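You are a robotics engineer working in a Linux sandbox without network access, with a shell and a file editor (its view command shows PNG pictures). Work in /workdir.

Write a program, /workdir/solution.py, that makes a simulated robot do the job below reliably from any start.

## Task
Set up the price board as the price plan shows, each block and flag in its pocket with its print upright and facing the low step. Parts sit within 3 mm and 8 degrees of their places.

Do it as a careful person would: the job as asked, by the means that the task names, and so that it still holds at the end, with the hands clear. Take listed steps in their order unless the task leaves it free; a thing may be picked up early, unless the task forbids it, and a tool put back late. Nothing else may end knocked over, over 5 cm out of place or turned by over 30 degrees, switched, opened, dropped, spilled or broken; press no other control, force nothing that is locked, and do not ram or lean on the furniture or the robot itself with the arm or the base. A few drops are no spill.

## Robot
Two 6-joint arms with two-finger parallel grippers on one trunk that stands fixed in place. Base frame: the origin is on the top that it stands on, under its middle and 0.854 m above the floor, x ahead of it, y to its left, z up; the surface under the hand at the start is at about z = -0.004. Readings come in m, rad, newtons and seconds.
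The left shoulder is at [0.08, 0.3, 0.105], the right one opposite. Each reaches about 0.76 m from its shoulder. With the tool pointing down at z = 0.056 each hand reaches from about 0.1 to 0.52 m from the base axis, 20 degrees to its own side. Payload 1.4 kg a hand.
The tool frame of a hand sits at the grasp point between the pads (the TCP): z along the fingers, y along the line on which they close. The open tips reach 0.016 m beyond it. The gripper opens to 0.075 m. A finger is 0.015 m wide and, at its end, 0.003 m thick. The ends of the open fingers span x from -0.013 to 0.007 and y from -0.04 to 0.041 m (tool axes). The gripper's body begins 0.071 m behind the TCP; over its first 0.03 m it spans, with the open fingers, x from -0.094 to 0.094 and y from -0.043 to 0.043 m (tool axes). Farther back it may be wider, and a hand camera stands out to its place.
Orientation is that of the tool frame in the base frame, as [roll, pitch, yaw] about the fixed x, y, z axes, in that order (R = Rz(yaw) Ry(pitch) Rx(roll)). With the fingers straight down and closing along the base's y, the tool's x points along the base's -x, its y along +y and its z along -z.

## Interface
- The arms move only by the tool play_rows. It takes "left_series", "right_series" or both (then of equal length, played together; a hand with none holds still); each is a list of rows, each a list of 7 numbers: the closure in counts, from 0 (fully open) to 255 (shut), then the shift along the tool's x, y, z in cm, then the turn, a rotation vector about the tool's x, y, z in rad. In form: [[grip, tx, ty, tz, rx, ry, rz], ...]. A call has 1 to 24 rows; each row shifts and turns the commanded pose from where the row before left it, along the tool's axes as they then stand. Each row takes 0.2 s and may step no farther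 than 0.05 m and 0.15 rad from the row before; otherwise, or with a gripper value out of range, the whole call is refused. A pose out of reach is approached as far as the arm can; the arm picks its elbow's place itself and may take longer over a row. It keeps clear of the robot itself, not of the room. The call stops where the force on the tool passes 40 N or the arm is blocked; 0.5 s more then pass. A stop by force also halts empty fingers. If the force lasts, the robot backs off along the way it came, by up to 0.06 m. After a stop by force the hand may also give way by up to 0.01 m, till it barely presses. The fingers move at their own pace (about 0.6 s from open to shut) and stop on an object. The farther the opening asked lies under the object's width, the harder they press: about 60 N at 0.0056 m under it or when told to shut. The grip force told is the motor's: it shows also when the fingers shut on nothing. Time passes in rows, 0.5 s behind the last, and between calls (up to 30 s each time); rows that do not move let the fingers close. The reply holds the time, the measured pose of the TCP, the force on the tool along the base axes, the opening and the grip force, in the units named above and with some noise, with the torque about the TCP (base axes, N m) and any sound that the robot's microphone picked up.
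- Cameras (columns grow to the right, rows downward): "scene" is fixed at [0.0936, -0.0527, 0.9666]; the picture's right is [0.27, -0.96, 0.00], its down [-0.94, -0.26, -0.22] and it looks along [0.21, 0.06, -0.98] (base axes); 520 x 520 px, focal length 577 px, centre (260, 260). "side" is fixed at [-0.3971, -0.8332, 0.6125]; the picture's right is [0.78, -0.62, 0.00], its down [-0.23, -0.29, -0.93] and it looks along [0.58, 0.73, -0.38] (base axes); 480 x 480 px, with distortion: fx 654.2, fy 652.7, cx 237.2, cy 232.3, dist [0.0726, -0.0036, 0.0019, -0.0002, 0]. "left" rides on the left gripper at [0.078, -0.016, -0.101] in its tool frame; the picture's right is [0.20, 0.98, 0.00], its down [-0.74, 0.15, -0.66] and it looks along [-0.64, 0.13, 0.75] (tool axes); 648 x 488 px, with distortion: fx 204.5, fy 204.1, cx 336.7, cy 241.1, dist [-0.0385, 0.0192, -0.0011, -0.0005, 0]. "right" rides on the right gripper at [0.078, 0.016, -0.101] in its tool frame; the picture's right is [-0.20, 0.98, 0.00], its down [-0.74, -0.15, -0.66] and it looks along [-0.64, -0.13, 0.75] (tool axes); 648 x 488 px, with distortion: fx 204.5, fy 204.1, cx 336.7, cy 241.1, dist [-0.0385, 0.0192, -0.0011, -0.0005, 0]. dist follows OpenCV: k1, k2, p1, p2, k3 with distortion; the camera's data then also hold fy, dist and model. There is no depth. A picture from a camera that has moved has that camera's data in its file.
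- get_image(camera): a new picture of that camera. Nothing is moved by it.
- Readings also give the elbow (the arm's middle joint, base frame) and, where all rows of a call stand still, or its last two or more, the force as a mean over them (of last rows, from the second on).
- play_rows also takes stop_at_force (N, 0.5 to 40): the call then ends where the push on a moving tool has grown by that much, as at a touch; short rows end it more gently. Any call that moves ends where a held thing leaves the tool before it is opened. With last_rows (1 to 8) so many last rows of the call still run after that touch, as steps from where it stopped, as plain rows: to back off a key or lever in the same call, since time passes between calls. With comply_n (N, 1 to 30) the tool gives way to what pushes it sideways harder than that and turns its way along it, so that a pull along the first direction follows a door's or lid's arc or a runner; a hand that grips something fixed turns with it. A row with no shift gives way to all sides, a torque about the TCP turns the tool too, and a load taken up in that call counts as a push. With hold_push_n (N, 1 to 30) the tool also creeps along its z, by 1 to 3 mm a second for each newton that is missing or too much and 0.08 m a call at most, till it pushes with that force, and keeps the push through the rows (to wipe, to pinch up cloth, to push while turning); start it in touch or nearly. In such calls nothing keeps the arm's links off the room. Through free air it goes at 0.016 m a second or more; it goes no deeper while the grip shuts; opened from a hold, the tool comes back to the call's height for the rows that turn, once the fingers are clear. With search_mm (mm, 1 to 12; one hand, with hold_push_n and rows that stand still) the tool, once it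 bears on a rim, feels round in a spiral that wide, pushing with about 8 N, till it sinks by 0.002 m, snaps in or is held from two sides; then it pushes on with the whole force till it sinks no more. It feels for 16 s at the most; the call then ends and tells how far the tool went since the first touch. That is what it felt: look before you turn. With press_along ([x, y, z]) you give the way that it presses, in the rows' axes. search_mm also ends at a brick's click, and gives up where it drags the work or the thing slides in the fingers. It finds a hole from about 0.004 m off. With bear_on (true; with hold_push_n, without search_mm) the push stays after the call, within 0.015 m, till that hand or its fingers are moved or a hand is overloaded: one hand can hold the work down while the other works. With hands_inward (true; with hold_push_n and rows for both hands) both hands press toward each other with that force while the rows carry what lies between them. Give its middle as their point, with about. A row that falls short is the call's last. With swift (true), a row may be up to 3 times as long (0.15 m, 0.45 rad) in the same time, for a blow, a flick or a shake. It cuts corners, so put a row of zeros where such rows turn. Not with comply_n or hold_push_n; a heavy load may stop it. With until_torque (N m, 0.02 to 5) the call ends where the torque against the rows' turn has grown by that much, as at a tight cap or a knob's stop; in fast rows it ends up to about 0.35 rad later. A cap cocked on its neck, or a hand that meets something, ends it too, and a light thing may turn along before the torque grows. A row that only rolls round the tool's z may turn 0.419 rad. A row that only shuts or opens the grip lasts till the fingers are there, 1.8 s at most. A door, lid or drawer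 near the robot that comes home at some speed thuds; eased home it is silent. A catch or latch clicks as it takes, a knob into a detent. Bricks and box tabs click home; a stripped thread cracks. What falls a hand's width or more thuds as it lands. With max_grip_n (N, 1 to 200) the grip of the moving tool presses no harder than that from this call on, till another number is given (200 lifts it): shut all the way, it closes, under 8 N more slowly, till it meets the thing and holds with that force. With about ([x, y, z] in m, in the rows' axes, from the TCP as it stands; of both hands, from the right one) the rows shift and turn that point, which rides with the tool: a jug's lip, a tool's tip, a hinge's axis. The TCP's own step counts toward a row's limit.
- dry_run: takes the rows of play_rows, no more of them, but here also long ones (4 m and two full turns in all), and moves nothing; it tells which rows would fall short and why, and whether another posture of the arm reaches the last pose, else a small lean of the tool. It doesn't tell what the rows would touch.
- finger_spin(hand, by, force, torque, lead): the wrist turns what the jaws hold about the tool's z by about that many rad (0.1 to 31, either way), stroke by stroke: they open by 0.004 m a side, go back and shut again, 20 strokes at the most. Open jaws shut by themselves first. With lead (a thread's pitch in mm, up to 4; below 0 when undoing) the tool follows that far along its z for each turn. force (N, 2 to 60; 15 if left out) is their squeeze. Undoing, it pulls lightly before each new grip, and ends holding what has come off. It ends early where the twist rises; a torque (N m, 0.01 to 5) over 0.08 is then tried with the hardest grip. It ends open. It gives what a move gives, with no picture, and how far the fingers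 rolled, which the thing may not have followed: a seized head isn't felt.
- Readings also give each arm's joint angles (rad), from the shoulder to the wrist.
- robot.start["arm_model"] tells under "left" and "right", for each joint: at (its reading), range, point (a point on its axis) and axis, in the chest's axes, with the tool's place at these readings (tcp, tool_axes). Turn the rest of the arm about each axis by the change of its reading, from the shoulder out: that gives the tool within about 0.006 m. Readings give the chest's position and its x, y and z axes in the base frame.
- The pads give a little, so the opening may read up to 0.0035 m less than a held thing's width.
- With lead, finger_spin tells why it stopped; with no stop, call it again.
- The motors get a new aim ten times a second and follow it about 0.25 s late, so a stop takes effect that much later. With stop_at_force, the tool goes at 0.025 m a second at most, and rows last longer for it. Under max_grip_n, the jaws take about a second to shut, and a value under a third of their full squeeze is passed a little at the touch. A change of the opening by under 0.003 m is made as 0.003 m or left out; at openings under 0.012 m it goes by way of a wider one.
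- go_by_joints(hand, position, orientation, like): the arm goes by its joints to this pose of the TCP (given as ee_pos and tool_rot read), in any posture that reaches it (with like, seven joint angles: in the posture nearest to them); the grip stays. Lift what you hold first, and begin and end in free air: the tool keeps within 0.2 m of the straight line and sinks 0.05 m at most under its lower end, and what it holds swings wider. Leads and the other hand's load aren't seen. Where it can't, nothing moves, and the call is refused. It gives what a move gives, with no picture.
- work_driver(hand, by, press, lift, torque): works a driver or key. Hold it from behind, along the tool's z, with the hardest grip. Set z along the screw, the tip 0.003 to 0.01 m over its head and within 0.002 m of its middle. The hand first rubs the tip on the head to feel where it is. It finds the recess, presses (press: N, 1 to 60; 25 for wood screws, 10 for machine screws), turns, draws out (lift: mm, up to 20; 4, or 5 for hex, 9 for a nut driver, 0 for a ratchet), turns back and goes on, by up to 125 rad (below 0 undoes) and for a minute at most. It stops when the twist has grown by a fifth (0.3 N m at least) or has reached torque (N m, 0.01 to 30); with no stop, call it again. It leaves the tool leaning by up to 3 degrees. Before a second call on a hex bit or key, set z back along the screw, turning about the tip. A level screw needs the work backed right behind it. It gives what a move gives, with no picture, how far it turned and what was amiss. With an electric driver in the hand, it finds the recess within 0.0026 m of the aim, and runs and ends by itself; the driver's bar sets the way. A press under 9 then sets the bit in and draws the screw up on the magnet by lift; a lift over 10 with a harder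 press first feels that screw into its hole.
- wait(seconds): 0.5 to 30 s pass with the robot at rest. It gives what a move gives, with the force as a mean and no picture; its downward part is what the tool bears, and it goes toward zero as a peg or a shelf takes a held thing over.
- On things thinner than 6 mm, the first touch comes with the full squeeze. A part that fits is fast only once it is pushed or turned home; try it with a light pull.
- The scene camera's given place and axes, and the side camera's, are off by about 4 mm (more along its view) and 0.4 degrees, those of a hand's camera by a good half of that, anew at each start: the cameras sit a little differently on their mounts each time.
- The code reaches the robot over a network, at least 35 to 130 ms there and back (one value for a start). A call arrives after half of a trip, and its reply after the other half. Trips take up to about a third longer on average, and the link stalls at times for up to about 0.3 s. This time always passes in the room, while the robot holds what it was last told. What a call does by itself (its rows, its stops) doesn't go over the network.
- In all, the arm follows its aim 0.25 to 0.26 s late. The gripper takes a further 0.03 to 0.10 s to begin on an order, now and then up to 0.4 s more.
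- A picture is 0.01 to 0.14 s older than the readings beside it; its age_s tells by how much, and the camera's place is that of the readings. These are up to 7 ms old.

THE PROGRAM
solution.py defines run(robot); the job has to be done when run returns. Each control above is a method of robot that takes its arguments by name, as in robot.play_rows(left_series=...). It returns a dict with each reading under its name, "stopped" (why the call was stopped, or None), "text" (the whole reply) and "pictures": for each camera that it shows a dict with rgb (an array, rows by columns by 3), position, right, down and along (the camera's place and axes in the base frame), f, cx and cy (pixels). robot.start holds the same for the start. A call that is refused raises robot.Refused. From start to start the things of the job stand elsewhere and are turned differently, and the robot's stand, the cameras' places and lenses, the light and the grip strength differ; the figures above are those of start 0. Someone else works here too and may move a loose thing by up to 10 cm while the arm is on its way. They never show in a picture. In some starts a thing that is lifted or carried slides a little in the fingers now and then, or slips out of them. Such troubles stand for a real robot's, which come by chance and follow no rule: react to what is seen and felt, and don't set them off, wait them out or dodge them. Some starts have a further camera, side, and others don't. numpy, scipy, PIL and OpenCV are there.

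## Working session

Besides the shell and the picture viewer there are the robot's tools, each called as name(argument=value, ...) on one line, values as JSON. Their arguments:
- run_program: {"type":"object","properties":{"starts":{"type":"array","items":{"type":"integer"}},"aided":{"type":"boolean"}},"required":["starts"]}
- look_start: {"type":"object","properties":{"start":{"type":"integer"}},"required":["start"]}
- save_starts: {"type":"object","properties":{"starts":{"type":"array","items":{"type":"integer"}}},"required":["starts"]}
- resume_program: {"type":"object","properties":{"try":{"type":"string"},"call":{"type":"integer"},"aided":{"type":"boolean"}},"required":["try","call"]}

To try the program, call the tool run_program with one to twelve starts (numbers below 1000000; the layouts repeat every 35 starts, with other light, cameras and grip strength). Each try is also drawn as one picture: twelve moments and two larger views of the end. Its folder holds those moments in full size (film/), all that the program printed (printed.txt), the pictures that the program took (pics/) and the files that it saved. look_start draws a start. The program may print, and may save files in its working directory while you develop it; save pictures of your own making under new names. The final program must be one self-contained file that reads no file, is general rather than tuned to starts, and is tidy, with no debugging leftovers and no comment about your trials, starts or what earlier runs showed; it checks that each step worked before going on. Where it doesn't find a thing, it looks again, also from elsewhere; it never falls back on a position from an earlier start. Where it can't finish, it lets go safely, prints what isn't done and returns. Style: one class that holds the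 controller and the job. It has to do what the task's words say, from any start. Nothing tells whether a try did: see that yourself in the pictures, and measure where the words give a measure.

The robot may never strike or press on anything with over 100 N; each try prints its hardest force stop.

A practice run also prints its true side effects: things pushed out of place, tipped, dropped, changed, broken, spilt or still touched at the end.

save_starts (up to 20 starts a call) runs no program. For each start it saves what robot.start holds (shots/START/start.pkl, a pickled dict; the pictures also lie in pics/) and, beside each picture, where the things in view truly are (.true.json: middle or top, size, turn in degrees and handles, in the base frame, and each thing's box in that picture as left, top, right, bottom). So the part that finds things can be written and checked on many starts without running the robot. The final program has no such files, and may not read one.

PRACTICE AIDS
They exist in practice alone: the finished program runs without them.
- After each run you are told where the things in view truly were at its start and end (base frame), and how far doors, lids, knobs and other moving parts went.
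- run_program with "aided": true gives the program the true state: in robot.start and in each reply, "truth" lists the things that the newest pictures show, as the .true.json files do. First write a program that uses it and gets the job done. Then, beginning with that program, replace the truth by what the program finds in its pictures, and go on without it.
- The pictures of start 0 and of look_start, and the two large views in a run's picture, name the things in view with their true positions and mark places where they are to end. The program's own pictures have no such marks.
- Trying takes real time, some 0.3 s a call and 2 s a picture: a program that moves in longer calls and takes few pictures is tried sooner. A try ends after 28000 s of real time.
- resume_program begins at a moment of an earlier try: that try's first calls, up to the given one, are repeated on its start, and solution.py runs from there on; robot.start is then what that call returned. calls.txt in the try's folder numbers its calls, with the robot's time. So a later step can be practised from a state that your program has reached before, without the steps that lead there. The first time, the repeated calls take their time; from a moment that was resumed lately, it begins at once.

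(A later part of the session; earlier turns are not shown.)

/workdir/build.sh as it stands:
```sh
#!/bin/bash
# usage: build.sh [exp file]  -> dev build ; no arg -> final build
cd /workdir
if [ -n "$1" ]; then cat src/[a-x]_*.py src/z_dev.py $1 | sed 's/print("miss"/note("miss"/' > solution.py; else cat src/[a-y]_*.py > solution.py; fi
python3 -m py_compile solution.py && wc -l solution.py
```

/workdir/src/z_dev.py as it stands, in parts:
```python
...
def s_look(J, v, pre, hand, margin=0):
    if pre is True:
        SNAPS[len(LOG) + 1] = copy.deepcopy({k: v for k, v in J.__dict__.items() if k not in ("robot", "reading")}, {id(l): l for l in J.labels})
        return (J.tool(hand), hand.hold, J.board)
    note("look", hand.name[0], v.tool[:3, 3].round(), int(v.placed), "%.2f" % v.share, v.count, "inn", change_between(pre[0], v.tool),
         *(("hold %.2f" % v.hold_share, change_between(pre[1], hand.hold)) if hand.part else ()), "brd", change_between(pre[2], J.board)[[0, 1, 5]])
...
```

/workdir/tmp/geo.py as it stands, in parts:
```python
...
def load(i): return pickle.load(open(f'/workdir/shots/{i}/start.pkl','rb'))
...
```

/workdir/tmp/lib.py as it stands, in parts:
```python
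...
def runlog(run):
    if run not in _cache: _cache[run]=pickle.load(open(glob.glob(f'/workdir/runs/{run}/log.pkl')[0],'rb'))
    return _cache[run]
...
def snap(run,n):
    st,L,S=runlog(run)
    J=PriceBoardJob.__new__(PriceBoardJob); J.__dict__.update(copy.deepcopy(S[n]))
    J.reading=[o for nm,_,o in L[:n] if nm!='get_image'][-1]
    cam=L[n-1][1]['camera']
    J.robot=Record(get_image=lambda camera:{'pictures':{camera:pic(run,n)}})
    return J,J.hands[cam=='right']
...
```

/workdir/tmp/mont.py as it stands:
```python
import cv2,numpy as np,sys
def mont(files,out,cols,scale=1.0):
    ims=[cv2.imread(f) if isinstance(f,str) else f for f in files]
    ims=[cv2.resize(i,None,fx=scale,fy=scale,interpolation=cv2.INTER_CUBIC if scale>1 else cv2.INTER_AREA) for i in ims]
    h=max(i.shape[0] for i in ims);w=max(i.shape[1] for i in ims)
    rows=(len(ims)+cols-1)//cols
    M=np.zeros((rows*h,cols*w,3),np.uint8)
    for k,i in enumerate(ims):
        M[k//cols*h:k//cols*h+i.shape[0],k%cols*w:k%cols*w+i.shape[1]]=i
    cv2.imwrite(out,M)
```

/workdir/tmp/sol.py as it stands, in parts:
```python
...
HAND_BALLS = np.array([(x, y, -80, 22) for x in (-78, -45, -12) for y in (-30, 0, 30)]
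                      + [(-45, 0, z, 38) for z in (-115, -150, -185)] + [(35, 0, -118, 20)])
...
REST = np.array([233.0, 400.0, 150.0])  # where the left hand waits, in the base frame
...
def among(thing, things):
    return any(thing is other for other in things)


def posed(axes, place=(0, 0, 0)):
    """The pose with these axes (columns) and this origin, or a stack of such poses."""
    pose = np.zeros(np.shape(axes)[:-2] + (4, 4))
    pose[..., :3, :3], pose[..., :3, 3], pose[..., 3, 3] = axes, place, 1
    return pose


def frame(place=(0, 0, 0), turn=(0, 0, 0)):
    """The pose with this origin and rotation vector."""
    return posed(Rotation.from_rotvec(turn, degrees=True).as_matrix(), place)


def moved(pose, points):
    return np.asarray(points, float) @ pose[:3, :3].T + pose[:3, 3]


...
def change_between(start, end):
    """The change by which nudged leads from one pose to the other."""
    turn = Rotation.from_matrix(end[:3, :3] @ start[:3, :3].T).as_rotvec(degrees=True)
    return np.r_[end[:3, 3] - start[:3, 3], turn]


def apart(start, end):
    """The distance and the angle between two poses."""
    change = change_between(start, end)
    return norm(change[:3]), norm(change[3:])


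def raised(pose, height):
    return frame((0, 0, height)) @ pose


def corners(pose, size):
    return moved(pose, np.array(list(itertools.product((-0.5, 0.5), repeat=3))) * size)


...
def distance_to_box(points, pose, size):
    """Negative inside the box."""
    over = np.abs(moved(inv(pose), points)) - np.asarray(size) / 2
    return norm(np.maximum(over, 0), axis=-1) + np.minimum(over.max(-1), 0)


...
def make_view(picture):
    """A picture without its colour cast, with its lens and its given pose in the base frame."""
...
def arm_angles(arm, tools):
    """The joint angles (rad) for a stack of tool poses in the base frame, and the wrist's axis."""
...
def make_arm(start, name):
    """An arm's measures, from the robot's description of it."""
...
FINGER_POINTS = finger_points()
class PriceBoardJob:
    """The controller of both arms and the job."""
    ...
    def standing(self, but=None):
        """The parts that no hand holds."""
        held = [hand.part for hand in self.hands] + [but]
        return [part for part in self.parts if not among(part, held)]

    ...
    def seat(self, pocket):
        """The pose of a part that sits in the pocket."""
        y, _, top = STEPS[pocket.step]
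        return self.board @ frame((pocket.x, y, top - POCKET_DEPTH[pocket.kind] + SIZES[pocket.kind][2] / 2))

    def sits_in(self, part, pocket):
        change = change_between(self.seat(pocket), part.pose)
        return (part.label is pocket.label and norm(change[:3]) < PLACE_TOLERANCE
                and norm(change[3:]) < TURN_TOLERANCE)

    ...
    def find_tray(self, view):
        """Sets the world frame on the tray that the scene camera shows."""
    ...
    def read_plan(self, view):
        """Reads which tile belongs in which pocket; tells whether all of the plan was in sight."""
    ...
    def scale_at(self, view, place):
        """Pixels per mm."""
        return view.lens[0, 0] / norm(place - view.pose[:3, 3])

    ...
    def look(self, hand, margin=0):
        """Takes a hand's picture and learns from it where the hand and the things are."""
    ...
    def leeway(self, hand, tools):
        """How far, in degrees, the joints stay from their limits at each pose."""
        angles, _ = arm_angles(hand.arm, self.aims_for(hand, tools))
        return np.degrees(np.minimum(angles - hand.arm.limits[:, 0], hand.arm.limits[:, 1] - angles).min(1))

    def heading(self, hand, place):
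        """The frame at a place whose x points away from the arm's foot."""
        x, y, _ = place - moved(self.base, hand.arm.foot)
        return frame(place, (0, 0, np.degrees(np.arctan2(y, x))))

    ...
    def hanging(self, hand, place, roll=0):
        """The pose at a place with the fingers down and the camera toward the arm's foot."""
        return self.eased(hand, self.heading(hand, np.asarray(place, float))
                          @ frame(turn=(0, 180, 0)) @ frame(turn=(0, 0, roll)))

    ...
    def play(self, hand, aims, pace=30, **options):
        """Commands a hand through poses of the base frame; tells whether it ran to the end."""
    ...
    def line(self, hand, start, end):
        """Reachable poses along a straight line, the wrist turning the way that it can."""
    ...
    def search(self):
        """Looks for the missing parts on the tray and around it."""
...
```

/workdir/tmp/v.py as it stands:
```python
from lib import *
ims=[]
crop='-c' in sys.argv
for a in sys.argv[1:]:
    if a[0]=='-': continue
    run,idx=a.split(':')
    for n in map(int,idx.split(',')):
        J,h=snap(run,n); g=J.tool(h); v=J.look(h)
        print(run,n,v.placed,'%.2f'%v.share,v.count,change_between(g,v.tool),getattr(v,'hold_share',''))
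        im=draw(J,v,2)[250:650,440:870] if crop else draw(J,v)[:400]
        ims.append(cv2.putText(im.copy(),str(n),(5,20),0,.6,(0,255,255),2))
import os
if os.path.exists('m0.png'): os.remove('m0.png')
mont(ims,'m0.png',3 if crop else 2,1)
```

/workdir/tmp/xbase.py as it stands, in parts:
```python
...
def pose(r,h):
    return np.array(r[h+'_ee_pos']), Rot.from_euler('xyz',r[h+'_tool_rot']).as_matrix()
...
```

```bash
cd /workdir && grep -E "^(38[8-9]|39[0-4]) " runs/007_start0/notes.txt | cut -c1-170; cd tmp && python3 v.py 007_start0:426,391 007_start4:16,20,22,26
```

```text
388 PICK 8 [-216.7   49.    13. ] cert 0.68 left v 0 to [ -70. -105.   13.] t=582
391 look l [-216.   50.   62.] 1 0.96 74 inn [ 1.6  0.4 -1.1 -0.2 -0.4  0.3] brd [0. 0. 0.]
394 picked True w 25.0 [-0.   0.  12.2]
394 SET_DOWN 
007_start0 426 True 0.81 62 [ 5.56 -0.59  2.45  0.67  0.82 -1.18] 
007_start0 391 True 0.96 74 [ 1.65  0.39 -1.14 -0.24 -0.44  0.28] 
007_start4 16 True 0.97 385 [ 2.05 -0.42 -0.62 -0.13 -0.06  0.01] 
007_start4 20 True 0.71 150 [ 1.1  -0.05 -4.09  0.02 -0.78  0.11] 
007_start4 22 True 0.86 248 [ 0.39  0.2  -0.15  0.05  0.14 -0.11] 
007_start4 26 True 0.83 207 [ 1.24  0.35  0.15  0.35  0.42 -0.  ] 
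```

View /workdir/tmp/m0.png

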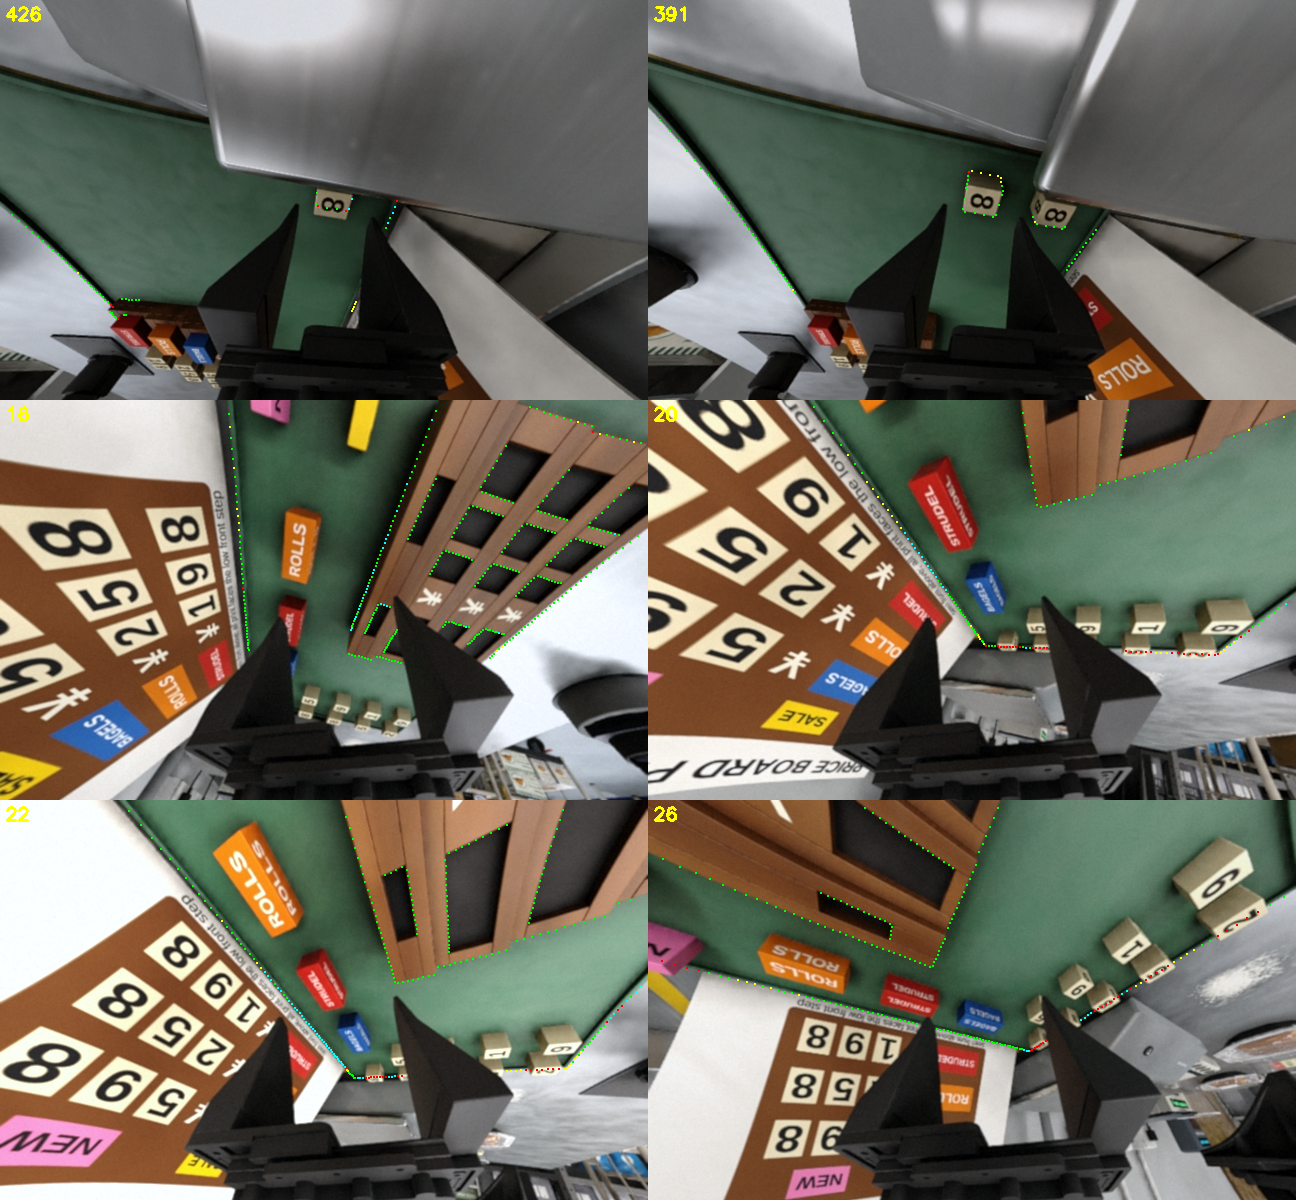

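```bash
cd /workdir && awk '$1>=103 && $1<=170' runs/007_start0/notes.txt | cut -c1-190; cd tmp && python3 -c "
from lib import *
st,L,S=runlog('007_start0')
import collections
print(collections.Counter((n,tuple(o.get('pictures',{}))) for n,k,o in L))
print(sum(len(k.get('left_series',k.get('right_series',[]))) for n,k,o in L))
"; python3 v.py 007_start0:106,112,116,118,125,160 
```

```text
103 PICK 2 [-218.  -128.9   13. ] cert 0.40 left u 20 to [122.2 -82.   31. ] t=167
106 look l [-217. -136.   64.] 1 0.70 329 inn [ 0.1 -1.2 -0.6  0.4  0.6  0.3] brd [0. 0. 0.]
108 REPLY None [('left hand out of reach, approached as far as the arm can', "row 1 (row 1: the arm would meet the robot's body; short by 0.006 m and 0.0 rad)")]
109 picked True w 21.0 [-2.3  0.  22.2]
112 look l [124. -89.  72.] 1 0.75 506 inn [ 1.5 -1.7 -0.2 -0.1  0.6 -0.1] hold 0.76 [-0.1 -0.1  0.2  0.   0.4  0. ] brd [ 0.  0. -0.]
115 look l [123. -89.  63.] 1 0.77 470 inn [ 0.4 -1.9  0.1 -0.2  0.1 -0.2] hold 0.66 [-0.5  0.   0.9 -0.1  0.1  0. ] brd [-0. -0. -0.]
118 look l [122. -87.  55.] 1 0.77 436 inn [-0.1 -0.6  0.1  0.1  0.1 -0. ] hold 0.66 [7.7 0.1 2.6 0.  5.4 0. ] brd [ 0. -0. -0.]
118 miss [ 0.3  8.3  1.4  5.4 -0.5  0.1]
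122 look l [122. -92.  66.] 1 0.80 423 inn [-0.1  0.7 -0.1 -0.   0.  -0.1] hold 0.33 [0. 0. 0. 0. 0. 0.] brd [-0.  0. -0.]
125 look l [122. -92.  61.] 1 0.82 411 inn [-0.5  1.2  0.4  0.  -0.   0.1] hold 0.46 [0. 0. 0. 0. 0. 0.] brd [ 0.  0. -0.]
125 miss [ 0.1  1.4  6.3  0.1 -0.1  0. ]
129 look l [122. -92.  66.] 1 0.81 425 inn [ 0.1  0.8 -0.5  0.   0.1  0.1] hold 0.36 [0. 0. 0. 0. 0. 0.] brd [-0.  0. -0.]
135 look l [123. -94.  62.] 1 0.81 420 inn [-0.1 -0.8  0.2 -0.   0.  -0.1] hold 0.44 [0. 0. 0. 0. 0. 0.] brd [-0.  0. -0.]
135 miss [ 1.3 -0.7  6.7  0.3 -0.6  0.3]
139 look l [123. -93.  66.] 1 0.80 433 inn [ 0.7 -1.  -0.1  0.1  0.  -0.2] hold 0.34 [0. 0. 0. 0. 0. 0.] brd [-0. -0. -0.]
142 look l [123. -92.  61.] 1 0.81 415 inn [-0.3  0.7  0.3 -0.  -0.   0. ] hold 0.44 [0. 0. 0. 0. 0. 0.] brd [-0.  0. -0.]
142 miss [ 0.7  0.8  6.5  0.1 -0.7  0.1]
145 look l [123. -92.  66.] 1 0.81 430 inn [ 0.1  0.4 -0.5  0.1  0.1  0.1] hold 0.34 [0. 0. 0. 0. 0. 0.] brd [-0. -0. -0.]
151 look l [123. -93.  61.] 1 0.82 417 inn [-0.4  0.1 -0.1 -0.  -0.1 -0. ] hold 0.48 [0. 0. 0. 0. 0. 0.] brd [ 0.  0. -0.]
151 miss [ 1.3  0.3  6.5  0.3 -0.9 -0.3]
154 look l [123. -93.  66.] 1 0.79 433 inn [ 0.3  0.1  0.3 -0.  -0.  -0. ] hold 0.34 [0. 0. 0. 0. 0. 0.] brd [-0.  0. -0.]
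160 look l [123. -93.  61.] 1 0.80 418 inn [-0.  -0.5 -0.1  0.   0.   0. ] hold 0.44 [0. 0. 0. 0. 0. 0.] brd [ 0.  0. -0.]
160 miss [ 0.8 -0.2  6.4  0.2 -0.5 -0.3]
161 SET_DOWN ASIDE
165 look l [-75. -96.  50.] 1 0.69 267 inn [ 0.6  0.2 -0.8  0.7  0.8 -0.5] hold 0.92 [-8.4  0.5 -1.3 -0.  -6.1  0. ] brd [0. 0. 0.]
170 look l [ -73. -101.   72.] 1 0.67 332 inn [-0.5  0.6 -0.8 -0.  -0.4  0. ] brd [0. 0. 0.]
170 SEATED False [-191.1  -22.9  -18.    -0.     0.  -135.2]
Counter({('play_rows', ()): 448, ('get_image', ('right',)): 83, ('get_image', ('left',)): 57, ('get_image', ('scene',)): 20})
3323
007_start0 106 True 0.70 329 [ 0.12 -1.24 -0.61  0.4   0.57  0.28] 
007_start0 112 True 0.75 506 [ 1.48 -1.66 -0.22 -0.14  0.55 -0.08] 0.7608071529436392Traceback (most recent call last):
  File "/workdir/tmp/v.py", line 8, in <module>
    J,h=snap(run,n); g=J.tool(h); v=J.look(h)
        ~~~~^^^^^^^
  File "/workdir/tmp/lib.py", line 28, in snap
    J=PriceBoardJob.__new__(PriceBoardJob); J.__dict__.update(copy.deepcopy(S[n]))
                                                                            ~^^^
KeyError: 116
```

```bash
cd /workdir/tmp && python3 v.py -c 007_start0:112,115,118,122,160,165 >/dev/null
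```

```text
(no output)
```

View /workdir/tmp/m0.png

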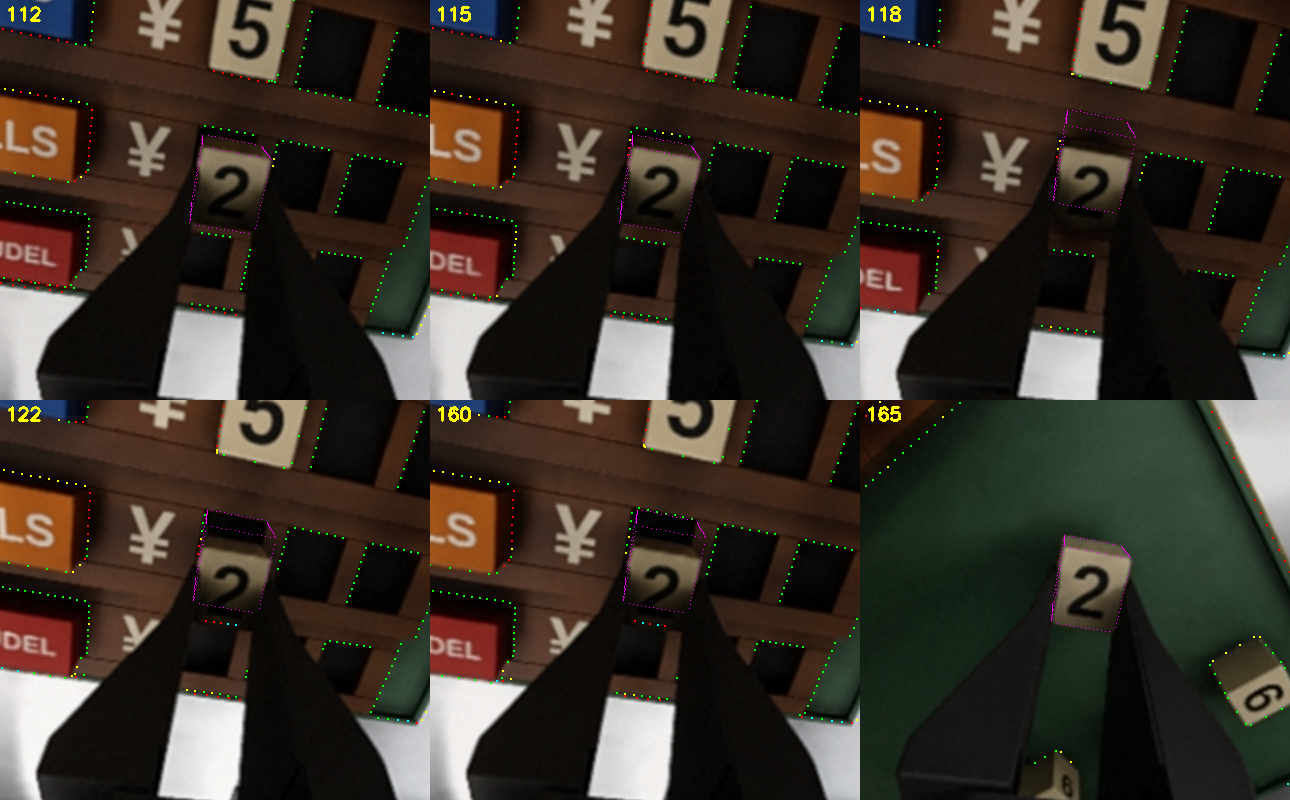

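```bash
cd /workdir && ls runs/007_start0 runs/007_start0/film; ls runs/007_start0/pics | tail -4; du -sh runs/*; df -h . | tail -1; sed -n 105,110p runs/007_start0/calls.txt | cut -c1-200
```

```text
runs/007_start0:
calls.txt
film
film.png
log.pkl
notes.txt
pics
printed.txt
solution.py

runs/007_start0/film:
00_0s.png
01_52s.png
02_107s.png
03_173s.png
04_269s.png
05_417s.png
06_655s.png
07_715s.png
08_814s.png
09_874s.png
10_951s.png
11_1084s.png
653_right.json
653_right.png
656_scene.json
656_scene.png
1.6M	runs/003_start27
38M	runs/004_start0
60M	runs/005_start11
56M	runs/005_start19
57M	runs/005_start27
56M	runs/005_start3
69M	runs/006_start0
36M	runs/006b
1.2G	runs/007_start0
110M	runs/007_start4
/dev/vda        252G  3.7G   78G   5% /
105 178.0 s play_rows
106 178.1 s get_image
107 180.2 s play_rows
108 181.0 s play_rows
109 182.2 s play_rows
110 183.5 s play_rows
```

```bash
cd /workdir && du -sh runs/007_start0/*; ls runs/007_start0/pics | wc -l; cat runs/007_start0/pics/656_scene.json | head -c 600; cd tmp; python3 -c "
from lib import *
st,L,S=runlog('007_start0')
for n in (107,108,109): print(L[n-1][2]['text'][:700]); print()
"
```

```text
16K	runs/007_start0/calls.txt
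2.6M	runs/007_start0/film
1.2M	runs/007_start0/film.png
1.1G	runs/007_start0/log.pkl
28K	runs/007_start0/notes.txt
68M	runs/007_start0/pics
4.0K	runs/007_start0/printed.txt
76K	runs/007_start0/solution.py
328
{"position": [0.0936, -0.0527, 0.9666], "right": [0.2661, -0.9639, 0.0], "down": [-0.9408, -0.2597, -0.2176], "along": [0.2098, 0.0579, -0.976], "f": 577.0, "cx": 260.0, "cy": 260.0, "age_s": 0.078}time_s: 180.2
left_ee_pos: [0.1987, 0.1885, 0.0411]
left_tool_rot: [3.134, -0.323, 0.027]
left_wrist_force: [-1.4, -0.6, 0.9]
left_torque: [0.02, 0.02, 0.02]
left_gripper_width: 0.0439
left_grip_force: 0.1
left_joint angles: [1.197, -0.613, 0.0, 2.676, 0.96, 1.873, -1.937]
left_elbow: [0.0118, 0.423, 0.321]
right_ee_pos: [0.2399, -0.3978, 0.1493]
right_tool_rot: [3.126, -0.01, 2.67]
right_wrist_force: [-0.3, 0.6, 0.4]
right_torque: [-0.02, -0.01, 0.01]
right_gripper_width: 0.03
right_grip_force: 0.0
right_joint angles: [-0.503, -0.077, 0.0, 1.805, 1.424, 1.557, -0.03]
right_elbow: [0.06, -0.3, 0.3681]
left joints allow a turn about the tool's z of: [0.0, 0.0]
chest position: [-0.0001, 0.0, 0

time_s: 181.0
left_ee_pos: [0.1987, 0.1886, 0.0411]
left_tool_rot: [3.136, -0.323, 0.026]
left_wrist_force: [0.0, 0.2, 1.1]
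left_torque: [0.01, 0.02, -0.03]
left_gripper_width: 0.0439
left_grip_force: 0.0
left_joint angles: [1.197, -0.613, 0.0, 2.676, 0.96, 1.873, -1.937]
left_elbow: [0.0118, 0.423, 0.321]
left hand out of reach, approached as far as the arm can: row 1 (row 1: the arm would meet the robot's body; short by 0.006 m and 0.0 rad)
right_ee_pos: [0.2399, -0.3978, 0.1493]
right_tool_rot: [3.126, -0.01, 2.67]
right_wrist_force: [0.8, 0.4, -0.4]
right_torque: [-0.05, 0.02, -0.04]
right_gripper_width: 0.03
right_grip_force: 0.0
right_joint angles: [-0.503, -0.077, 0.0, 1.805, 1.424, 1

time_s: 182.2
left_ee_pos: [0.1989, 0.1884, 0.0412]
left_tool_rot: [3.131, -0.325, 0.028]
left_wrist_force: [1.5, -0.1, 0.1]
left_mean force: [0.09, -0.52, 0.89]
left_torque: [0.04, 0.01, -0.07]
left_gripper_width: 0.021
left_grip_force: 60.1
left_joint angles: [1.197, -0.616, 0.0, 2.676, 0.958, 1.873, -1.937]
left_elbow: [0.012, 0.4229, 0.32]
right_ee_pos: [0.2399, -0.3978, 0.1493]
right_tool_rot: [3.126, -0.01, 2.67]
right_wrist_force: [-0.9, 0.4, -0.3]
right_mean force: [-0.45, 0.47, -0.47]
right_torque: [-0.06, 0.02, -0.02]
right_gripper_width: 0.03
right_grip_force: 0.0
right_joint angles: [-0.503, -0.077, 0.0, 1.805, 1.424, 1.557, -0.03]
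right_elbow: [0.06, -0.3, 0.3681]
left joints al
```

```bash
cd /workdir && python3 - <<'E'
import re
s=open('src/z_dev.py').read()
s=s.replace("{id(l): l for l in J.labels}","{id(l): l for l in J.labels + [h.view for h in J.hands]}")
open('src/z_dev.py','w').write(s)
E
cat > exp/dry.py <<'E'
def main(robot):
    J = PriceBoardJob(robot)
    rng = np.random.default_rng(0)
    data = []
    for hand in J.hands:
        home = J.hanging(hand, hand.arm.foot * (1, 1, 0) + (190, -150 * hand.side, 170))
        J.play(hand, J.line(hand, hand.aim, raised(hand.aim, 50)) + J.line(hand, raised(hand.aim, 50), home))
        n = 0
        while n < 450:
            r, a = rng.uniform(100, 270), np.radians(rng.uniform(-10, 80)) * -hand.side
            place = hand.arm.foot * (1, 1, 0) + (r * np.cos(a), r * np.sin(a), rng.uniform(25, 140))
            tool = J.heading(hand, place) @ frame(turn=(0, 180, 0)) @ posed(Rotation.from_euler("YXZ", [rng.uniform(-45, 45), rng.normal(0, 15), rng.uniform(-118, 118)], degrees=True).as_matrix())
            if J.leeway(hand, tool[None])[0] < 1: continue
            path = J.line(hand, hand.aim, tool)
            path = path[::-3][::-1]
            rows, last = [], hand.aim
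            for p in path:
                st = change_between(np.eye(4), inv(last) @ p); last = p
                rows.append([100] + (st[:3] / 10).tolist() + np.radians(st[3:]).tolist())
            out = robot.r.dry_run(**{hand.name + "_series": rows})
            data.append((hand.name, tool, len(rows), out["text"])); n += 1
        J.play(hand, J.line(hand, hand.aim, J.hanging(hand, REST * (1, hand.side, 1))))
    pickle.dump(data, open("dry.pkl", "wb"))
E
./build.sh exp/dry.py
cd tmp; python3 - <<'E'
from lib import *
for r in ('007_start0','007_start4'):
    st,L,S=runlog(r); first=list(S.values())[0]
    for s in S.values():
        for h,f in zip(s['hands'],first['hands']): h.view=f.view
    pickle.dump((st,L,S),open(f'/workdir/runs/{r}/log.pkl','wb'))
E
rm -rf /workdir/runs/*/pics; du -sh /workdir/runs
```

```text
1503 solution.py
367M	/workdir/runs
```

run_program(starts=[0], aided=true)

```text
start 0: the program ran to its end; ended at 140 s after 904 calls; force stops 0; side effects: none; picture: runs/008_start0/film.png
truly, at the start (base frame, m): strudel name block middle [0.439, -0.02, 0.02], turned -89.0 degrees; number block middle [0.266, 0.136, 0.02], turned -89.0 degrees; number block middle [0.325, 0.137, 0.02], turned -89.0 degrees; number block middle [0.441, 0.196, 0.02], turned -89.0 degrees; rolls name block middle [0.441, -0.115, 0.02], turned -89.0 degrees; number block middle [0.206, 0.19, 0.02], turned -89.0 degrees; number block middle [0.265, 0.192, 0.02], turned -89.0 degrees; number block middle [0.383, 0.195, 0.02], turned -89.0 degrees; bagels name block middle [0.436, 0.075, 0.02], turned -89.0 degrees; number block middle [0.384, 0.139, 0.02], turned -89.0 degrees; number block middle [0.207, 0.134, 0.02], turned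 -89.0 degrees; number block middle [0.324, 0.193, 0.02], turned -89.0 degrees; sale flag middle [0.411, -0.216, 0.026], turned -89.0 degrees; new flag middle [0.471, -0.214, 0.026], turned -89.0 degrees; shop scale tare button middle [0.342, 0.338, 0.06], slid to -0.0 (shut 0.0, open 0.002); shop scale middle [0.484, 0.401, 0.206], turned -89.0 degrees
truly, at the end (base frame, m): strudel name block middle [0.439, -0.02, 0.02], turned -89.0 degrees; number block middle [0.266, 0.136, 0.02], turned -89.0 degrees; number block middle [0.325, 0.137, 0.02], turned -89.0 degrees; number block middle [0.441, 0.196, 0.02], turned -89.0 degrees; rolls name block middle [0.441, -0.115, 0.02], turned -89.0 degrees; number block middle [0.206, 0.19, 0.02], turned -89.0 degrees; number block middle [0.265, 0.192, 0.02], turned -89.0 degrees; number block middle [0.383, 0.195, 0.02], turned -89.0 degrees; bagels name block middle [0.436, 0.075, 0.02], turned -89.0 degrees; number block middle [0.384, 0.139, 0.02], turned -89.0 degrees; number block middle [0.207, 0.134, 0.02], turned -89.0 degrees; number block middle [0.324, 0.193, 0.02], turned -89.0 degrees; sale flag middle [0.411, -0.216, 0.026], turned -89.0 degrees; new flag middle [0.471, -0.214, 0.026], turned -89.0 degrees; shop scale tare button middle [0.342, 0.338, 0.06], slid to -0.0 (shut 0.0, open 0.002); rusk pouch middle [0.324, -0.453, 0.007], turned -86.0 degrees
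truly, parts that move: shop scale tare button slides from 0 (shut) to 2 (open) mm: -0 at the start, -0 to -0 on the way, -0 at the end
```

```bash
cd /workdir/tmp; cat > t_dry.py <<'E'
from lib import *
import re,collections
D=pickle.load(open('/workdir/runs/008_start0/dry.pkl','rb'))
st=runlog('008_start0')[0]
arms={n:make_arm(st,n) for n in ('left','right')}
c=collections.Counter(re.sub(r'[-\d.]+','#',t)[:130] for *_,t in D)
for k,v in c.most_common(6): print(v,repr(k))
print([t for *_,t in D if 'body' in t][0][:600])
E
python3 t_dry.py
```

```text
724 'every row is in reach'
76 "left hand would fall short: row # (row #: the arm would meet the robot's body; short by # m and # rad; no clear posture reaches th"
72 "right hand would fall short: row # (row #: the arm would meet the robot's body; short by # m and # rad; no clear posture reaches t"
13 "left hand would fall short: row #, # (row #: the arm would meet the robot's body; short by # m and # rad; no clear posture reaches"
12 "right hand would fall short: row #, # (row #: the arm would meet the robot's body; short by # m and # rad; no clear posture reache"
2 "right hand would fall short: row # (row #: the arm would meet the robot's body; short by # m and # rad; another posture of the arm"
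left hand would fall short: row 3 (row 3: the arm would meet the robot's body; short by 0.064 m and 0.244 rad; no clear posture reaches the last pose from here; it does with the tool turned by [-0.209, 0.436, -0.192] rad about the base axes)
```

```bash
cd /workdir/tmp; cat >> t_dry.py <<'E'
F=[];Y=[]
for n,tool,k,t in D:
    arm=arms[n]; side=1 if n=='left' else -1
    ang,axis=arm_angles(arm,tool[None]); ang=ang[0]
    wrist=moved(tool,arm.wrist); motor=wrist+65*axis[0]
    rad=lambda p: norm((p-arm.foot)[...,:2],axis=-1)
    balls=np.r_[HAND_BALLS,[(88,-18*side,-112,22)]]
    P=moved(tool,balls[:,:3])
    head=np.arctan2(*(wrist-arm.foot)[1::-1]); out=np.array([np.cos(head),np.sin(head),0])
    sh=arm.foot+out*arm.shoulder[0]+(0,0,arm.shoulder[1]); rise=-(ang[1]-arm.zeros[1])
    el=sh+arm.links[0]*(out*np.cos(rise)+np.array([0,0,np.sin(rise)]))
    seg=np.r_[np.linspace(sh,el,30),np.linspace(arm.foot*(1,1,0),sh,10)]
    dd=lambda p:cdist(np.atleast_2d(p),seg).min()
    box=corners(tool@frame((0,0,-86)),(188,86,30))
    F.append(dict(elbow=-ang[2],tcp=rad(tool[:3,3]),wrist=rad(wrist),motor=rad(motor),balls=(rad(P)-balls[:,3]).min(),mid=rad(moved(tool,(0,0,-90))),mid2=rad(moved(tool,(-45,0,-110))),
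      dwrist=dd(wrist),dmotor=dd(motor),dballs=(cdist(P,seg).min(1)-balls[:,3]).min(),dbox=dd(box),dcam=dd(P[-1]),rcam=rad(P[-1]),rbox=rad(box).min()))
    Y.append('body' in t)
Y=np.array(Y)
for k in F[0]:
    f=np.array([x[k] for x in F]); th=np.sort(f); err=[((f<t)!=Y).sum() for t in th]
    print(k,min(err),round(th[np.argmin(err)],2),'max bad',f[Y].max().round(2),'good lost',(f[~Y]<=f[Y].max()).sum())
f=np.array([x['dballs'] for x in F]); print(np.sort(f[Y])[-25:], np.sort(f[~Y])[:25])
f=np.array([x['balls'] for x in F]); print(np.sort(f[Y])[-25:], np.sort(f[~Y])[:25])
print(arms['left'])
E
python3 t_dry.py | tail -n +8
```

```text
elbow 149 -2.58 max bad -1.72 good lost 703
tcp 132 115.18 max bad 269.59 good lost 722
wrist 126 99.88 max bad 341.81 good lost 714
motor 128 161.76 max bad 402.85 good lost 714
balls 106 31.44 max bad 241.54 good lost 722
mid 87 112.65 max bad 306.18 good lost 724
mid2 107 132.16 max bad 324.69 good lost 714
dwrist 111 158.12 max bad 260.14 good lost 721
dmotor 103 211.12 max bad 324.76 good lost 721
dballs 84 43.59 max bad 189.59 good lost 715
dbox 142 37.99 max bad 193.62 good lost 705
dcam 114 55.75 max bad 280.21 good lost 712
rcam 131 44.41 max bad 340.23 good lost 724
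rbox 147 39.47 max bad 247.05 good lost 723
[ 62.21  62.48  62.87  63.71  63.88  64.53  66.34  67.37  67.47  67.47  71.96  72.75  76.17  76.52  78.24  78.63  81.36  84.01  87.71 119.41 137.09 141.04 142.48 185.06 189.59] [28.15 29.08 32.57 33.75 34.28 34.29 34.67 34.73 36.26 36.39 36.94 38.46 38.91 39.88 39.92 40.34 40.4  40.54 40.91 42.51 43.15 43.34 43.59 43.68 44.34]
[ 68.65  71.13  73.36  73.37  73.6   73.65  73.92  74.55  78.63  80.81  82.57  84.32  85.37  86.64  89.43  92.52 100.3  101.9  103.78 148.87 156.08 177.61 209.07 241.   241.54] [-22.48 -10.68  -8.64  -6.17  -2.77  -0.85   3.07   3.78   5.77   7.98   8.14  10.73  12.45  15.12  18.71  20.66  21.58  21.93  22.41  22.71  23.85  24.29  24.37  24.44  24.53]
namespace(foot=array([ 59.9, 300. ,  64.1]), shoulder=(np.float64(20.000249998437532), np.float64(40.900000000000006)), links=array([264.03, 252.24,  73.99]), wrist=array([ -43.92,    0.07, -166.34]), limits=array([[-2.58,  3.02],
       [-1.54,  2.06],
       [ 0.49,  3.05],
       [-1.54,  1.54],
       [ 0.03,  3.11],
       [-2.06,  2.06]]), signs=array([-1.,  1.,  1.,  1.,  1.,  1.]), zeros=array([0.  , 1.57, 0.24, 1.33, 1.57, 0.  ]))
```

```bash
cd /workdir/tmp; cat >> t_dry.py <<'E'
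print('----')
mid=np.array([x['mid'] for x in F])
for i in np.argsort(-mid*Y)[:32]:
    n,tool,k,t=D[i]; ang=arm_angles(arms[n],tool[None])[0][0]
    print(n[0],tool[:3,3].round(),ang.round(2),*('%s %.0f'%(k,F[i][k]) for k in ('mid','dballs','dcam','dbox')),re.search('short by ([\d.]+)',t)[1], moved(tool,(0,0,-130)).round())
for a in range(60,220,10): m=(mid>a)&(mid<a+10); print(a,m.sum(),Y[m].sum(),end=' | ')
E
python3 t_dry.py 2>/dev/null| sed -n '/----/,$p'
```

```text
----
l [117.  49.  27.] [ 1.53  0.51  1.72  1.49  1.59 -1.73] mid 306 dballs 185 dcam 280 dbox 194 0.016 [119. -23. 135.]
r [124. -38.  35.] [ 1.55  0.38  1.82  1.22  1.7  -1.04] mid 292 dballs 190 dcam 212 dbox 189 0.03 [108.  -1. 159.]
r [124. -40.  41.] [ 1.62  0.46  1.77  1.26  1.9  -0.6 ] mid 290 dballs 141 dcam 163 dbox 142 0.032 [ 80.   0. 157.]
r [ 137. -139.   27.] [ 1.6   0.53  2.03  1.41  1.84 -1.06] mid 229 dballs 142 dcam 183 dbox 160 0.009 [ 99. -48. 111.]
r [118. -84.  85.] [ 1.91 -0.09  2.3   1.1   2.16 -1.32] mid 212 dballs 137 dcam 208 dbox 148 0.029 [ 44. -90. 191.]
r [ 127. -174.   32.] [ 1.56  0.43  2.14  1.45  1.71 -1.29] mid 202 dballs 119 dcam 192 dbox 145 0.007 [109. -76. 114.]
r [ 145. -155.   31.] [ 1.68  0.03  2.41  0.98  2.11 -0.44] mid 166 dballs 65 dcam 87 dbox 64 0.006 [  76. -131.  139.]
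r [ 115. -201.   47.] [ 1.55  0.35  2.21  1.37  1.81 -0.34] mid 166 dballs 52 dcam 74 dbox 42 0.033 [  87. -110.  135.]
l [139. 161.  32.] [ 1.36 -0.36  2.5   1.06  1.6  -1.6 ] mid 164 dballs 84 dcam 187 dbox 102 0.003 [137. 153. 161.]
l [132. 211.  57.] [ 1.    0.14  2.2   1.35  1.64 -0.01] mid 160 dballs 41 dcam 63 dbox 52 0.007 [160. 150. 168.]
l [163. 116.  59.] [ 1.38 -0.66  2.65  0.55  2.    0.08] mid 156 dballs 38 dcam 60 dbox 70 0.022 [ 97. 172. 156.]
l [221. 252.  57.] [ 0.52 -0.38  2.4   0.96  1.84  0.12] mid 150 dballs 35 dcam 57 dbox 58 0.007 [186. 232. 181.]
l [ 83. 188.  36.] [ 1.73  0.    2.35  1.22  1.64 -0.72] mid 149 dballs 79 dcam 101 dbox 71 0.056 [ 65. 136. 154.]
r [ 113. -185.   52.] [ 1.41 -0.13  2.33  1.21  1.63 -0.6 ] mid 148 dballs 66 dcam 88 dbox 56 0.025 [ 111. -150.  177.]
l [ 98. 172.  48.] [ 1.95 -0.08  2.41  1.19  1.89 -0.78] mid 148 dballs 81 dcam 115 dbox 93 0.03 [ 42. 144. 162.]
r [ 254. -240.   83.] [ 0.69 -0.72  2.59  0.67  2.11  0.22] mid 147 dballs 36 dcam 58 dbox 53 0.017 [ 163. -229.  175.]
r [ 255. -328.   28.] [-0.18 -0.75  2.77  0.48  1.57  0.19] mid 143 dballs 43 dcam 65 dbox 49 0.059 [ 178. -314.  132.]
r [ 144. -240.   73.] [ 0.61 -0.2   2.29  1.49  1.31 -1.52] mid 142 dballs 78 dcam 157 dbox 124 0.006 [ 207. -237.  186.]
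l [208. 226.  74.] [ 0.48 -0.51  2.39  0.99  1.56 -0.11] mid 142 dballs 30 dcam 52 dbox 45 0.01 [178. 243. 199.]
r [ 144. -134.   27.] [ 1.59 -0.79  2.84  0.61  1.87 -1.16] mid 139 dballs 72 dcam 131 dbox 121 0.011 [ 107. -192.  137.]
r [ 231. -299.   47.] [ 0.51 -0.52  2.59  0.81  1.98 -0.42] mid 137 dballs 40 dcam 62 dbox 42 0.023 [ 179. -269.  162.]
l [ 88. 198.  78.] [ 1.46 -0.27  2.3   1.49  1.93  1.54] mid 136 dballs 77 dcam 168 dbox 112 0.004 [ 48. 148. 191.]
l [119. 206.  57.] [ 1.13 -0.29  2.38  1.33  1.4  -1.28] mid 136 dballs 73 dcam 142 dbox 112 0.011 [153. 185. 181.]
r [ 122. -190.   50.] [ 1.49 -0.4   2.47  1.21  1.64 -1.29] mid 136 dballs 67 dcam 155 dbox 104 0.018 [ 115. -171.  178.]
r [ 152. -133.   38.] [ 1.65 -0.87  2.88  0.6   1.98 -1.2 ] mid 135 dballs 64 dcam 134 dbox 115 0.009 [ 104. -198.  140.]
l [190. 222.  59.] [ 0.7  -0.8   2.59  1.12  1.46 -1.86] mid 134 dballs 52 dcam 178 dbox 67 0.006 [177. 252. 185.]
r [ 166. -195.   38.] [ 0.64 -0.43  2.5   0.92  1.42 -0.1 ] mid 134 dballs 13 dcam 35 dbox 45 0.031 [ 161. -223.  165.]
r [  95. -144.   72.] [ 1.2  -0.56  2.43  0.98  1.38 -0.17] mid 133 dballs 21 dcam 43 dbox 43 0.031 [ 105. -187.  194.]
r [ 106. -190.   59.] [ 0.32 -0.    2.44  1.27  1.14  0.55] mid 132 dballs 67 dcam 121 dbox 63 0.026 [ 182. -222.  159.]
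l [129. 168.  47.] [ 1.35 -0.71  2.6   1.04  1.54 -1.45] mid 132 dballs 63 dcam 153 dbox 98 0.009 [127. 195. 174.]
r [ 233. -216.   57.] [ 0.6  -0.97  2.77  0.59  1.6  -0.55] mid 131 dballs 44 dcam 66 dbox 51 0.027 [ 157. -262.  152.]
l [111. 128.  51.] [ 1.86 -0.61  2.66  0.71  2.21  0.01] mid 131 dballs 5 dcam 27 dbox 29 0.057 [ 48. 188. 149.]
60 15 14 | 70 18 17 | 80 27 25 | 90 39 23 | 100 29 22 | 110 47 21 | 120 38 8 | 130 51 14 | 140 53 7 | 150 47 3 | 160 64 3 | 170 53 0 | 180 44 0 | 190 49 0 | 200 61 1 | 210 55 1 | 
```

```bash
cd /workdir/tmp; cat >> t_dry.py <<'E'
print('=====')
fing=FINGER_POINTS+(0,22,0); pts=np.r_[fing,fing*(1,-1,1)]
PP=[]
for n,tool,k,t in D:
    side=1 if n=='left' else -1
    balls=np.r_[np.c_[pts,np.zeros(len(pts))],HAND_BALLS,[(88,-18*side,-112,22)]]
    PP.append(moved(tool,balls[:,:3]))
PP=np.array(PP); R=balls[:,3]
res=[]
G={k:np.array([x[k] for x in F]) for k in F[0]}
for xf in (80,100,120):
  for zt in (20,40,60,80,100,130):
    d=(distance_to_box(PP,frame((xf-100,0,zt/2)),(200,800,zt))-R).min(1)
    for th in range(-10,60,5):
      for k in ('mid','dballs','dcam','mid2','wrist','dwrist'):
        for t2 in range(10,200,5):
            p=(d<th)|(G[k]<t2); res.append(((p!=Y).sum(),(~p&Y).sum(),xf,zt,th,k,t2))
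res.sort()
for k in ('mid','dballs','dcam','mid2','wrist','dwrist'): print([tuple(map(str,r)) for r in res if r[5]==k][:2])
d=(distance_to_box(PP,frame((0,0,30)),(200,800,60))-R).min(1)
import matplotlib; matplotlib.use('Agg')
E
python3 t_dry.py 2>/dev/null| sed -n '/=====/,$p'
```

```text
60 15 14 | 70 18 17 | 80 27 25 | 90 39 23 | 100 29 22 | 110 47 21 | 120 38 8 | 130 51 14 | 140 53 7 | 150 47 3 | 160 64 3 | 170 53 0 | 180 44 0 | 190 49 0 | 200 61 1 | 210 55 1 | =====
[('86', '48', '80', '40', '5', 'mid', '110'), ('86', '51', '80', '60', '-10', 'mid', '110')]
[('84', '48', '80', '60', '-10', 'dballs', '45'), ('85', '47', '80', '40', '5', 'dballs', '45')]
[('105', '77', '100', '60', '-5', 'dcam', '55'), ('105', '80', '100', '60', '-5', 'dcam', '50')]
[('105', '47', '80', '40', '-10', 'mid2', '135'), ('106', '42', '80', '60', '-10', 'mid2', '135')]
[('121', '75', '80', '40', '5', 'wrist', '100'), ('121', '78', '80', '60', '-10', 'wrist', '100')]
[('111', '45', '80', '40', '-10', 'dwrist', '160'), ('113', '46', '100', '20', '0', 'dwrist', '160')]
```

```bash
cd /workdir/tmp; python3 - <<'E'
import pickle
D=pickle.load(open('/workdir/runs/008_start0/dry.pkl','rb'))
import re
for n,tool,k,t in D:
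    if 'fall short' in t and (',' in t.split('(')[0]): print(k,t[:260]); break
print([ (k,t[:200]) for n,tool,k,t in D if 'fall short' in t and str(k) not in t.split('(')[0]])
print(sum('last pose' in t for *_,t in D), sum('fall short' in t for *_,t in D))
E
cat > t_seat.py <<'E'
from lib import *
run=sys.argv[1]; st,L,S=runlog(run); rows=[]
for n in sorted(S):
    J,h=snap(run,n)
    if not J.labels: continue
    seated=[(p,k) for p in J.standing() for k in J.pockets if p.label is k.label and apart(p.pose,J.seat(k))[0]<6]
    for p,k in seated: p.pose=J.seat(k)
    sh={}; old=J.refit
    def rf(v,p): s=old(v,p); sh[id(p)]=s; return s
    J.refit=rf
    v=J.look(h)
    for p,k in seated:
        if id(p) in sh:
            c=change_between(J.seat(k),p.pose); rows.append((n,J.scale_at(v,p.pose[:3,3]),sh[id(p)],norm(c[:3]),norm(c[3:])))
            if not J.sits_in(p,k) or not among(p,J.parts) or norm(c[:3])>2.3: print(n,k.kind,k.x,k.step,'scale %.2f share %.2f'%rows[-1][1:3],c.round(1),among(p,J.parts))
R=np.array(rows); print(len(R)); print(np.percentile(R[:,1:],[5,25,50,75,95,99],axis=0))
E
time python3 t_seat.py 007_start0
```

```text
6 left hand would fall short: row 5, 6 (row 5: the arm would meet the robot's body; short by 0.004 m and 0.052 rad; no clear posture reaches the last pose from here)
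[]
176 176
255 name -66 0 scale 1.24 share 0.92 [-0.5 -1.7 -3.4  0.6  2.4 -0.8] True
348 name -66 0 scale 1.24 share 0.92 [-0.2 -1.3 -2.2  0.2  4.6 -1.9] True
369 number 18 1 scale 1.12 share 0.97 [-0.9 -0.8 -3.  -2.6 -0.8  0.7] True
413 number 18 1 scale 1.03 share 0.73 [-3.5  0.4  0.  -0.   0.   0.1] True
565
[[0.8  0.63 0.21 0.01]
 [0.95 0.83 0.52 0.16]
 [1.06 0.92 0.68 0.39]
 [1.19 0.97 0.83 0.71]
 [1.4  1.   1.1  1.18]
 [1.52 1.   1.64 1.81]]
real	1m6.897s
user	1m8.545s
sys	0m1.433s
```

```bash
cd /workdir/tmp; cat t_scene.py; cat t_planner.py; python3 - <<'E'
from lib import *
import collections
R=collections.defaultdict(list)
orig=cv2.getPerspectiveTransform
for s in range(0,12):
    st=pickle.load(open(f'/workdir/shots/{s}/start.pkl','rb'))
    J=PriceBoardJob(Record(start=st)); v=make_view(st['pictures']['scene']); J.find_tray(v)
    def g(q,sq): R[int(sq[1,0]+.5)].append((norm(q[1]-q[0]),norm(q[3]-q[0]),q[:,0].mean()-300,340-q[:,1].mean())); return orig(q,sq)
    cv2.getPerspectiveTransform=g; J.read_plan(v)
for k,v in R.items(): print(k,len(v)); print(np.percentile(v,[0,10,50,90,100],axis=0).T)
E
```

```text
from lib import *
for i in map(int,sys.argv[1:]) if len(sys.argv)>1 else range(40):
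    t0=time.time(); st=geo.load(i); J=PriceBoardJob(Record(start=st)); v=make_view(st['pictures']['scene'])
    ok=J.find_tray(v),J.find_board(v),J.read_plan(v)
    s=''
    if all(ok):
        for c in KINDS: J.discover(v,c)
        names={id(p.label):n for p,n in zip(J.pockets,'BRS521959888sn')}
        P=sorted(J.parts,key=lambda p:(round(p.pose[0,3]/40),p.pose[1,3]))
        s=''.join(names[id(p.label)] for p in P)+' maxrot %.1f minshare %.2f cert %.3f'%(max(apart(J.board,p.pose)[1] for p in P),min(p.share for p in P),min(p.certainty for p in P))
        s+=''.join(' '+names[id(p.label)]+'!' for p in P if apart(J.board,p.pose)[1]>10)
    print(i,''.join('ny'[int(o)] for o in ok),change_between(np.eye(4),J.board)[[0,1,5]],len(J.labels),s,'%.1fs'%(time.time()-t0))
from lib import *
for i in map(int,sys.argv[1:]):
    st=geo.load(i); J=PriceBoardJob(Record(start=st)); v=make_view(st['pictures']['scene'])
    J.find_tray(v),J.find_board(v)
    if not J.read_plan(v):
        J0=PriceBoardJob(Record(start=geo.load(0))); v0=make_view(geo.load(0)['pictures']['scene']); J0.find_tray(v0); J0.read_plan(v0); J.labels,J.pockets=J0.labels,J0.pockets
    lab={n:p.label for p,n in zip(J.pockets,'BRS521959888sn')}
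    for n,u,w in [('B',0,0),('S',95,0),('R',190,0),('s',290,-32),('n',290,28),('8',-121,8),('8',-121,-50),('8',-121,-109),('5',-121,-168),('2',-121,-227),('5',-65,-50),('9',-65,-109),('1',-65,-168),('9',-65,-227)]:
        kind=KINDS[lab[n].colour]; size=np.array(SIZES[kind],float)
        J.parts.append(Record(n=n,kind=kind,colour=lab[n].colour,size=size,label=lab[n],pose=J.board@frame((u-200,w+164,size[2]/2))))
    t0=time.time(); s=''
    for pk in J.pockets:
        part=[p for p in J.parts if p.label is pk.label and not any(J.sits_in(p,q) for q in J.pockets)][-1]
        s+=' '+part.n+':'
        for k in range(4):
            leg=J.plan_leg(part,[J.seat(pk)])
            if leg is None: s+='NONE'; break
            g=leg.grasp; s+='%s%s%d%s'%(leg.hand.name[0].upper(),'uvw'[np.abs(g[:3,1]).argmax()],round(np.degrees(np.arccos(-g[2,2]))),'' if norm(g[:3,3])<13 else "'")+('(%.1f)'%leg.cost if k==0 else '')
            part.pose=leg.end
            if leg.last: break
        part.pose=J.seat(pk)
    print(i,s,'%.1fs'%(time.time()-t0))
120 33
[[  80.    81.    84.    85.    85. ]
 [  38.    39.    41.    44.6   47. ]
 [-105.5 -101.   -85.   -72.1  -68.1]
 [  37.    41.6  103.5  168.3  172. ]]
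80 20
[[ 56.    56.9   58.    59.    60.  ]
 [ 30.    31.    32.    33.1   34.  ]
 [-85.   -65.55  -0.25  74.55  84.  ]
 [212.5  213.   218.5  223.   223.  ]]
44 122
[[ 32.    32.    33.    57.9   60.  ]
 [ 31.    33.7   41.    42.    43.  ]
 [-66.     4.1   65.5  109.   125.5 ]
 [ 37.    42.   106.5  215.85 223.  ]]
```

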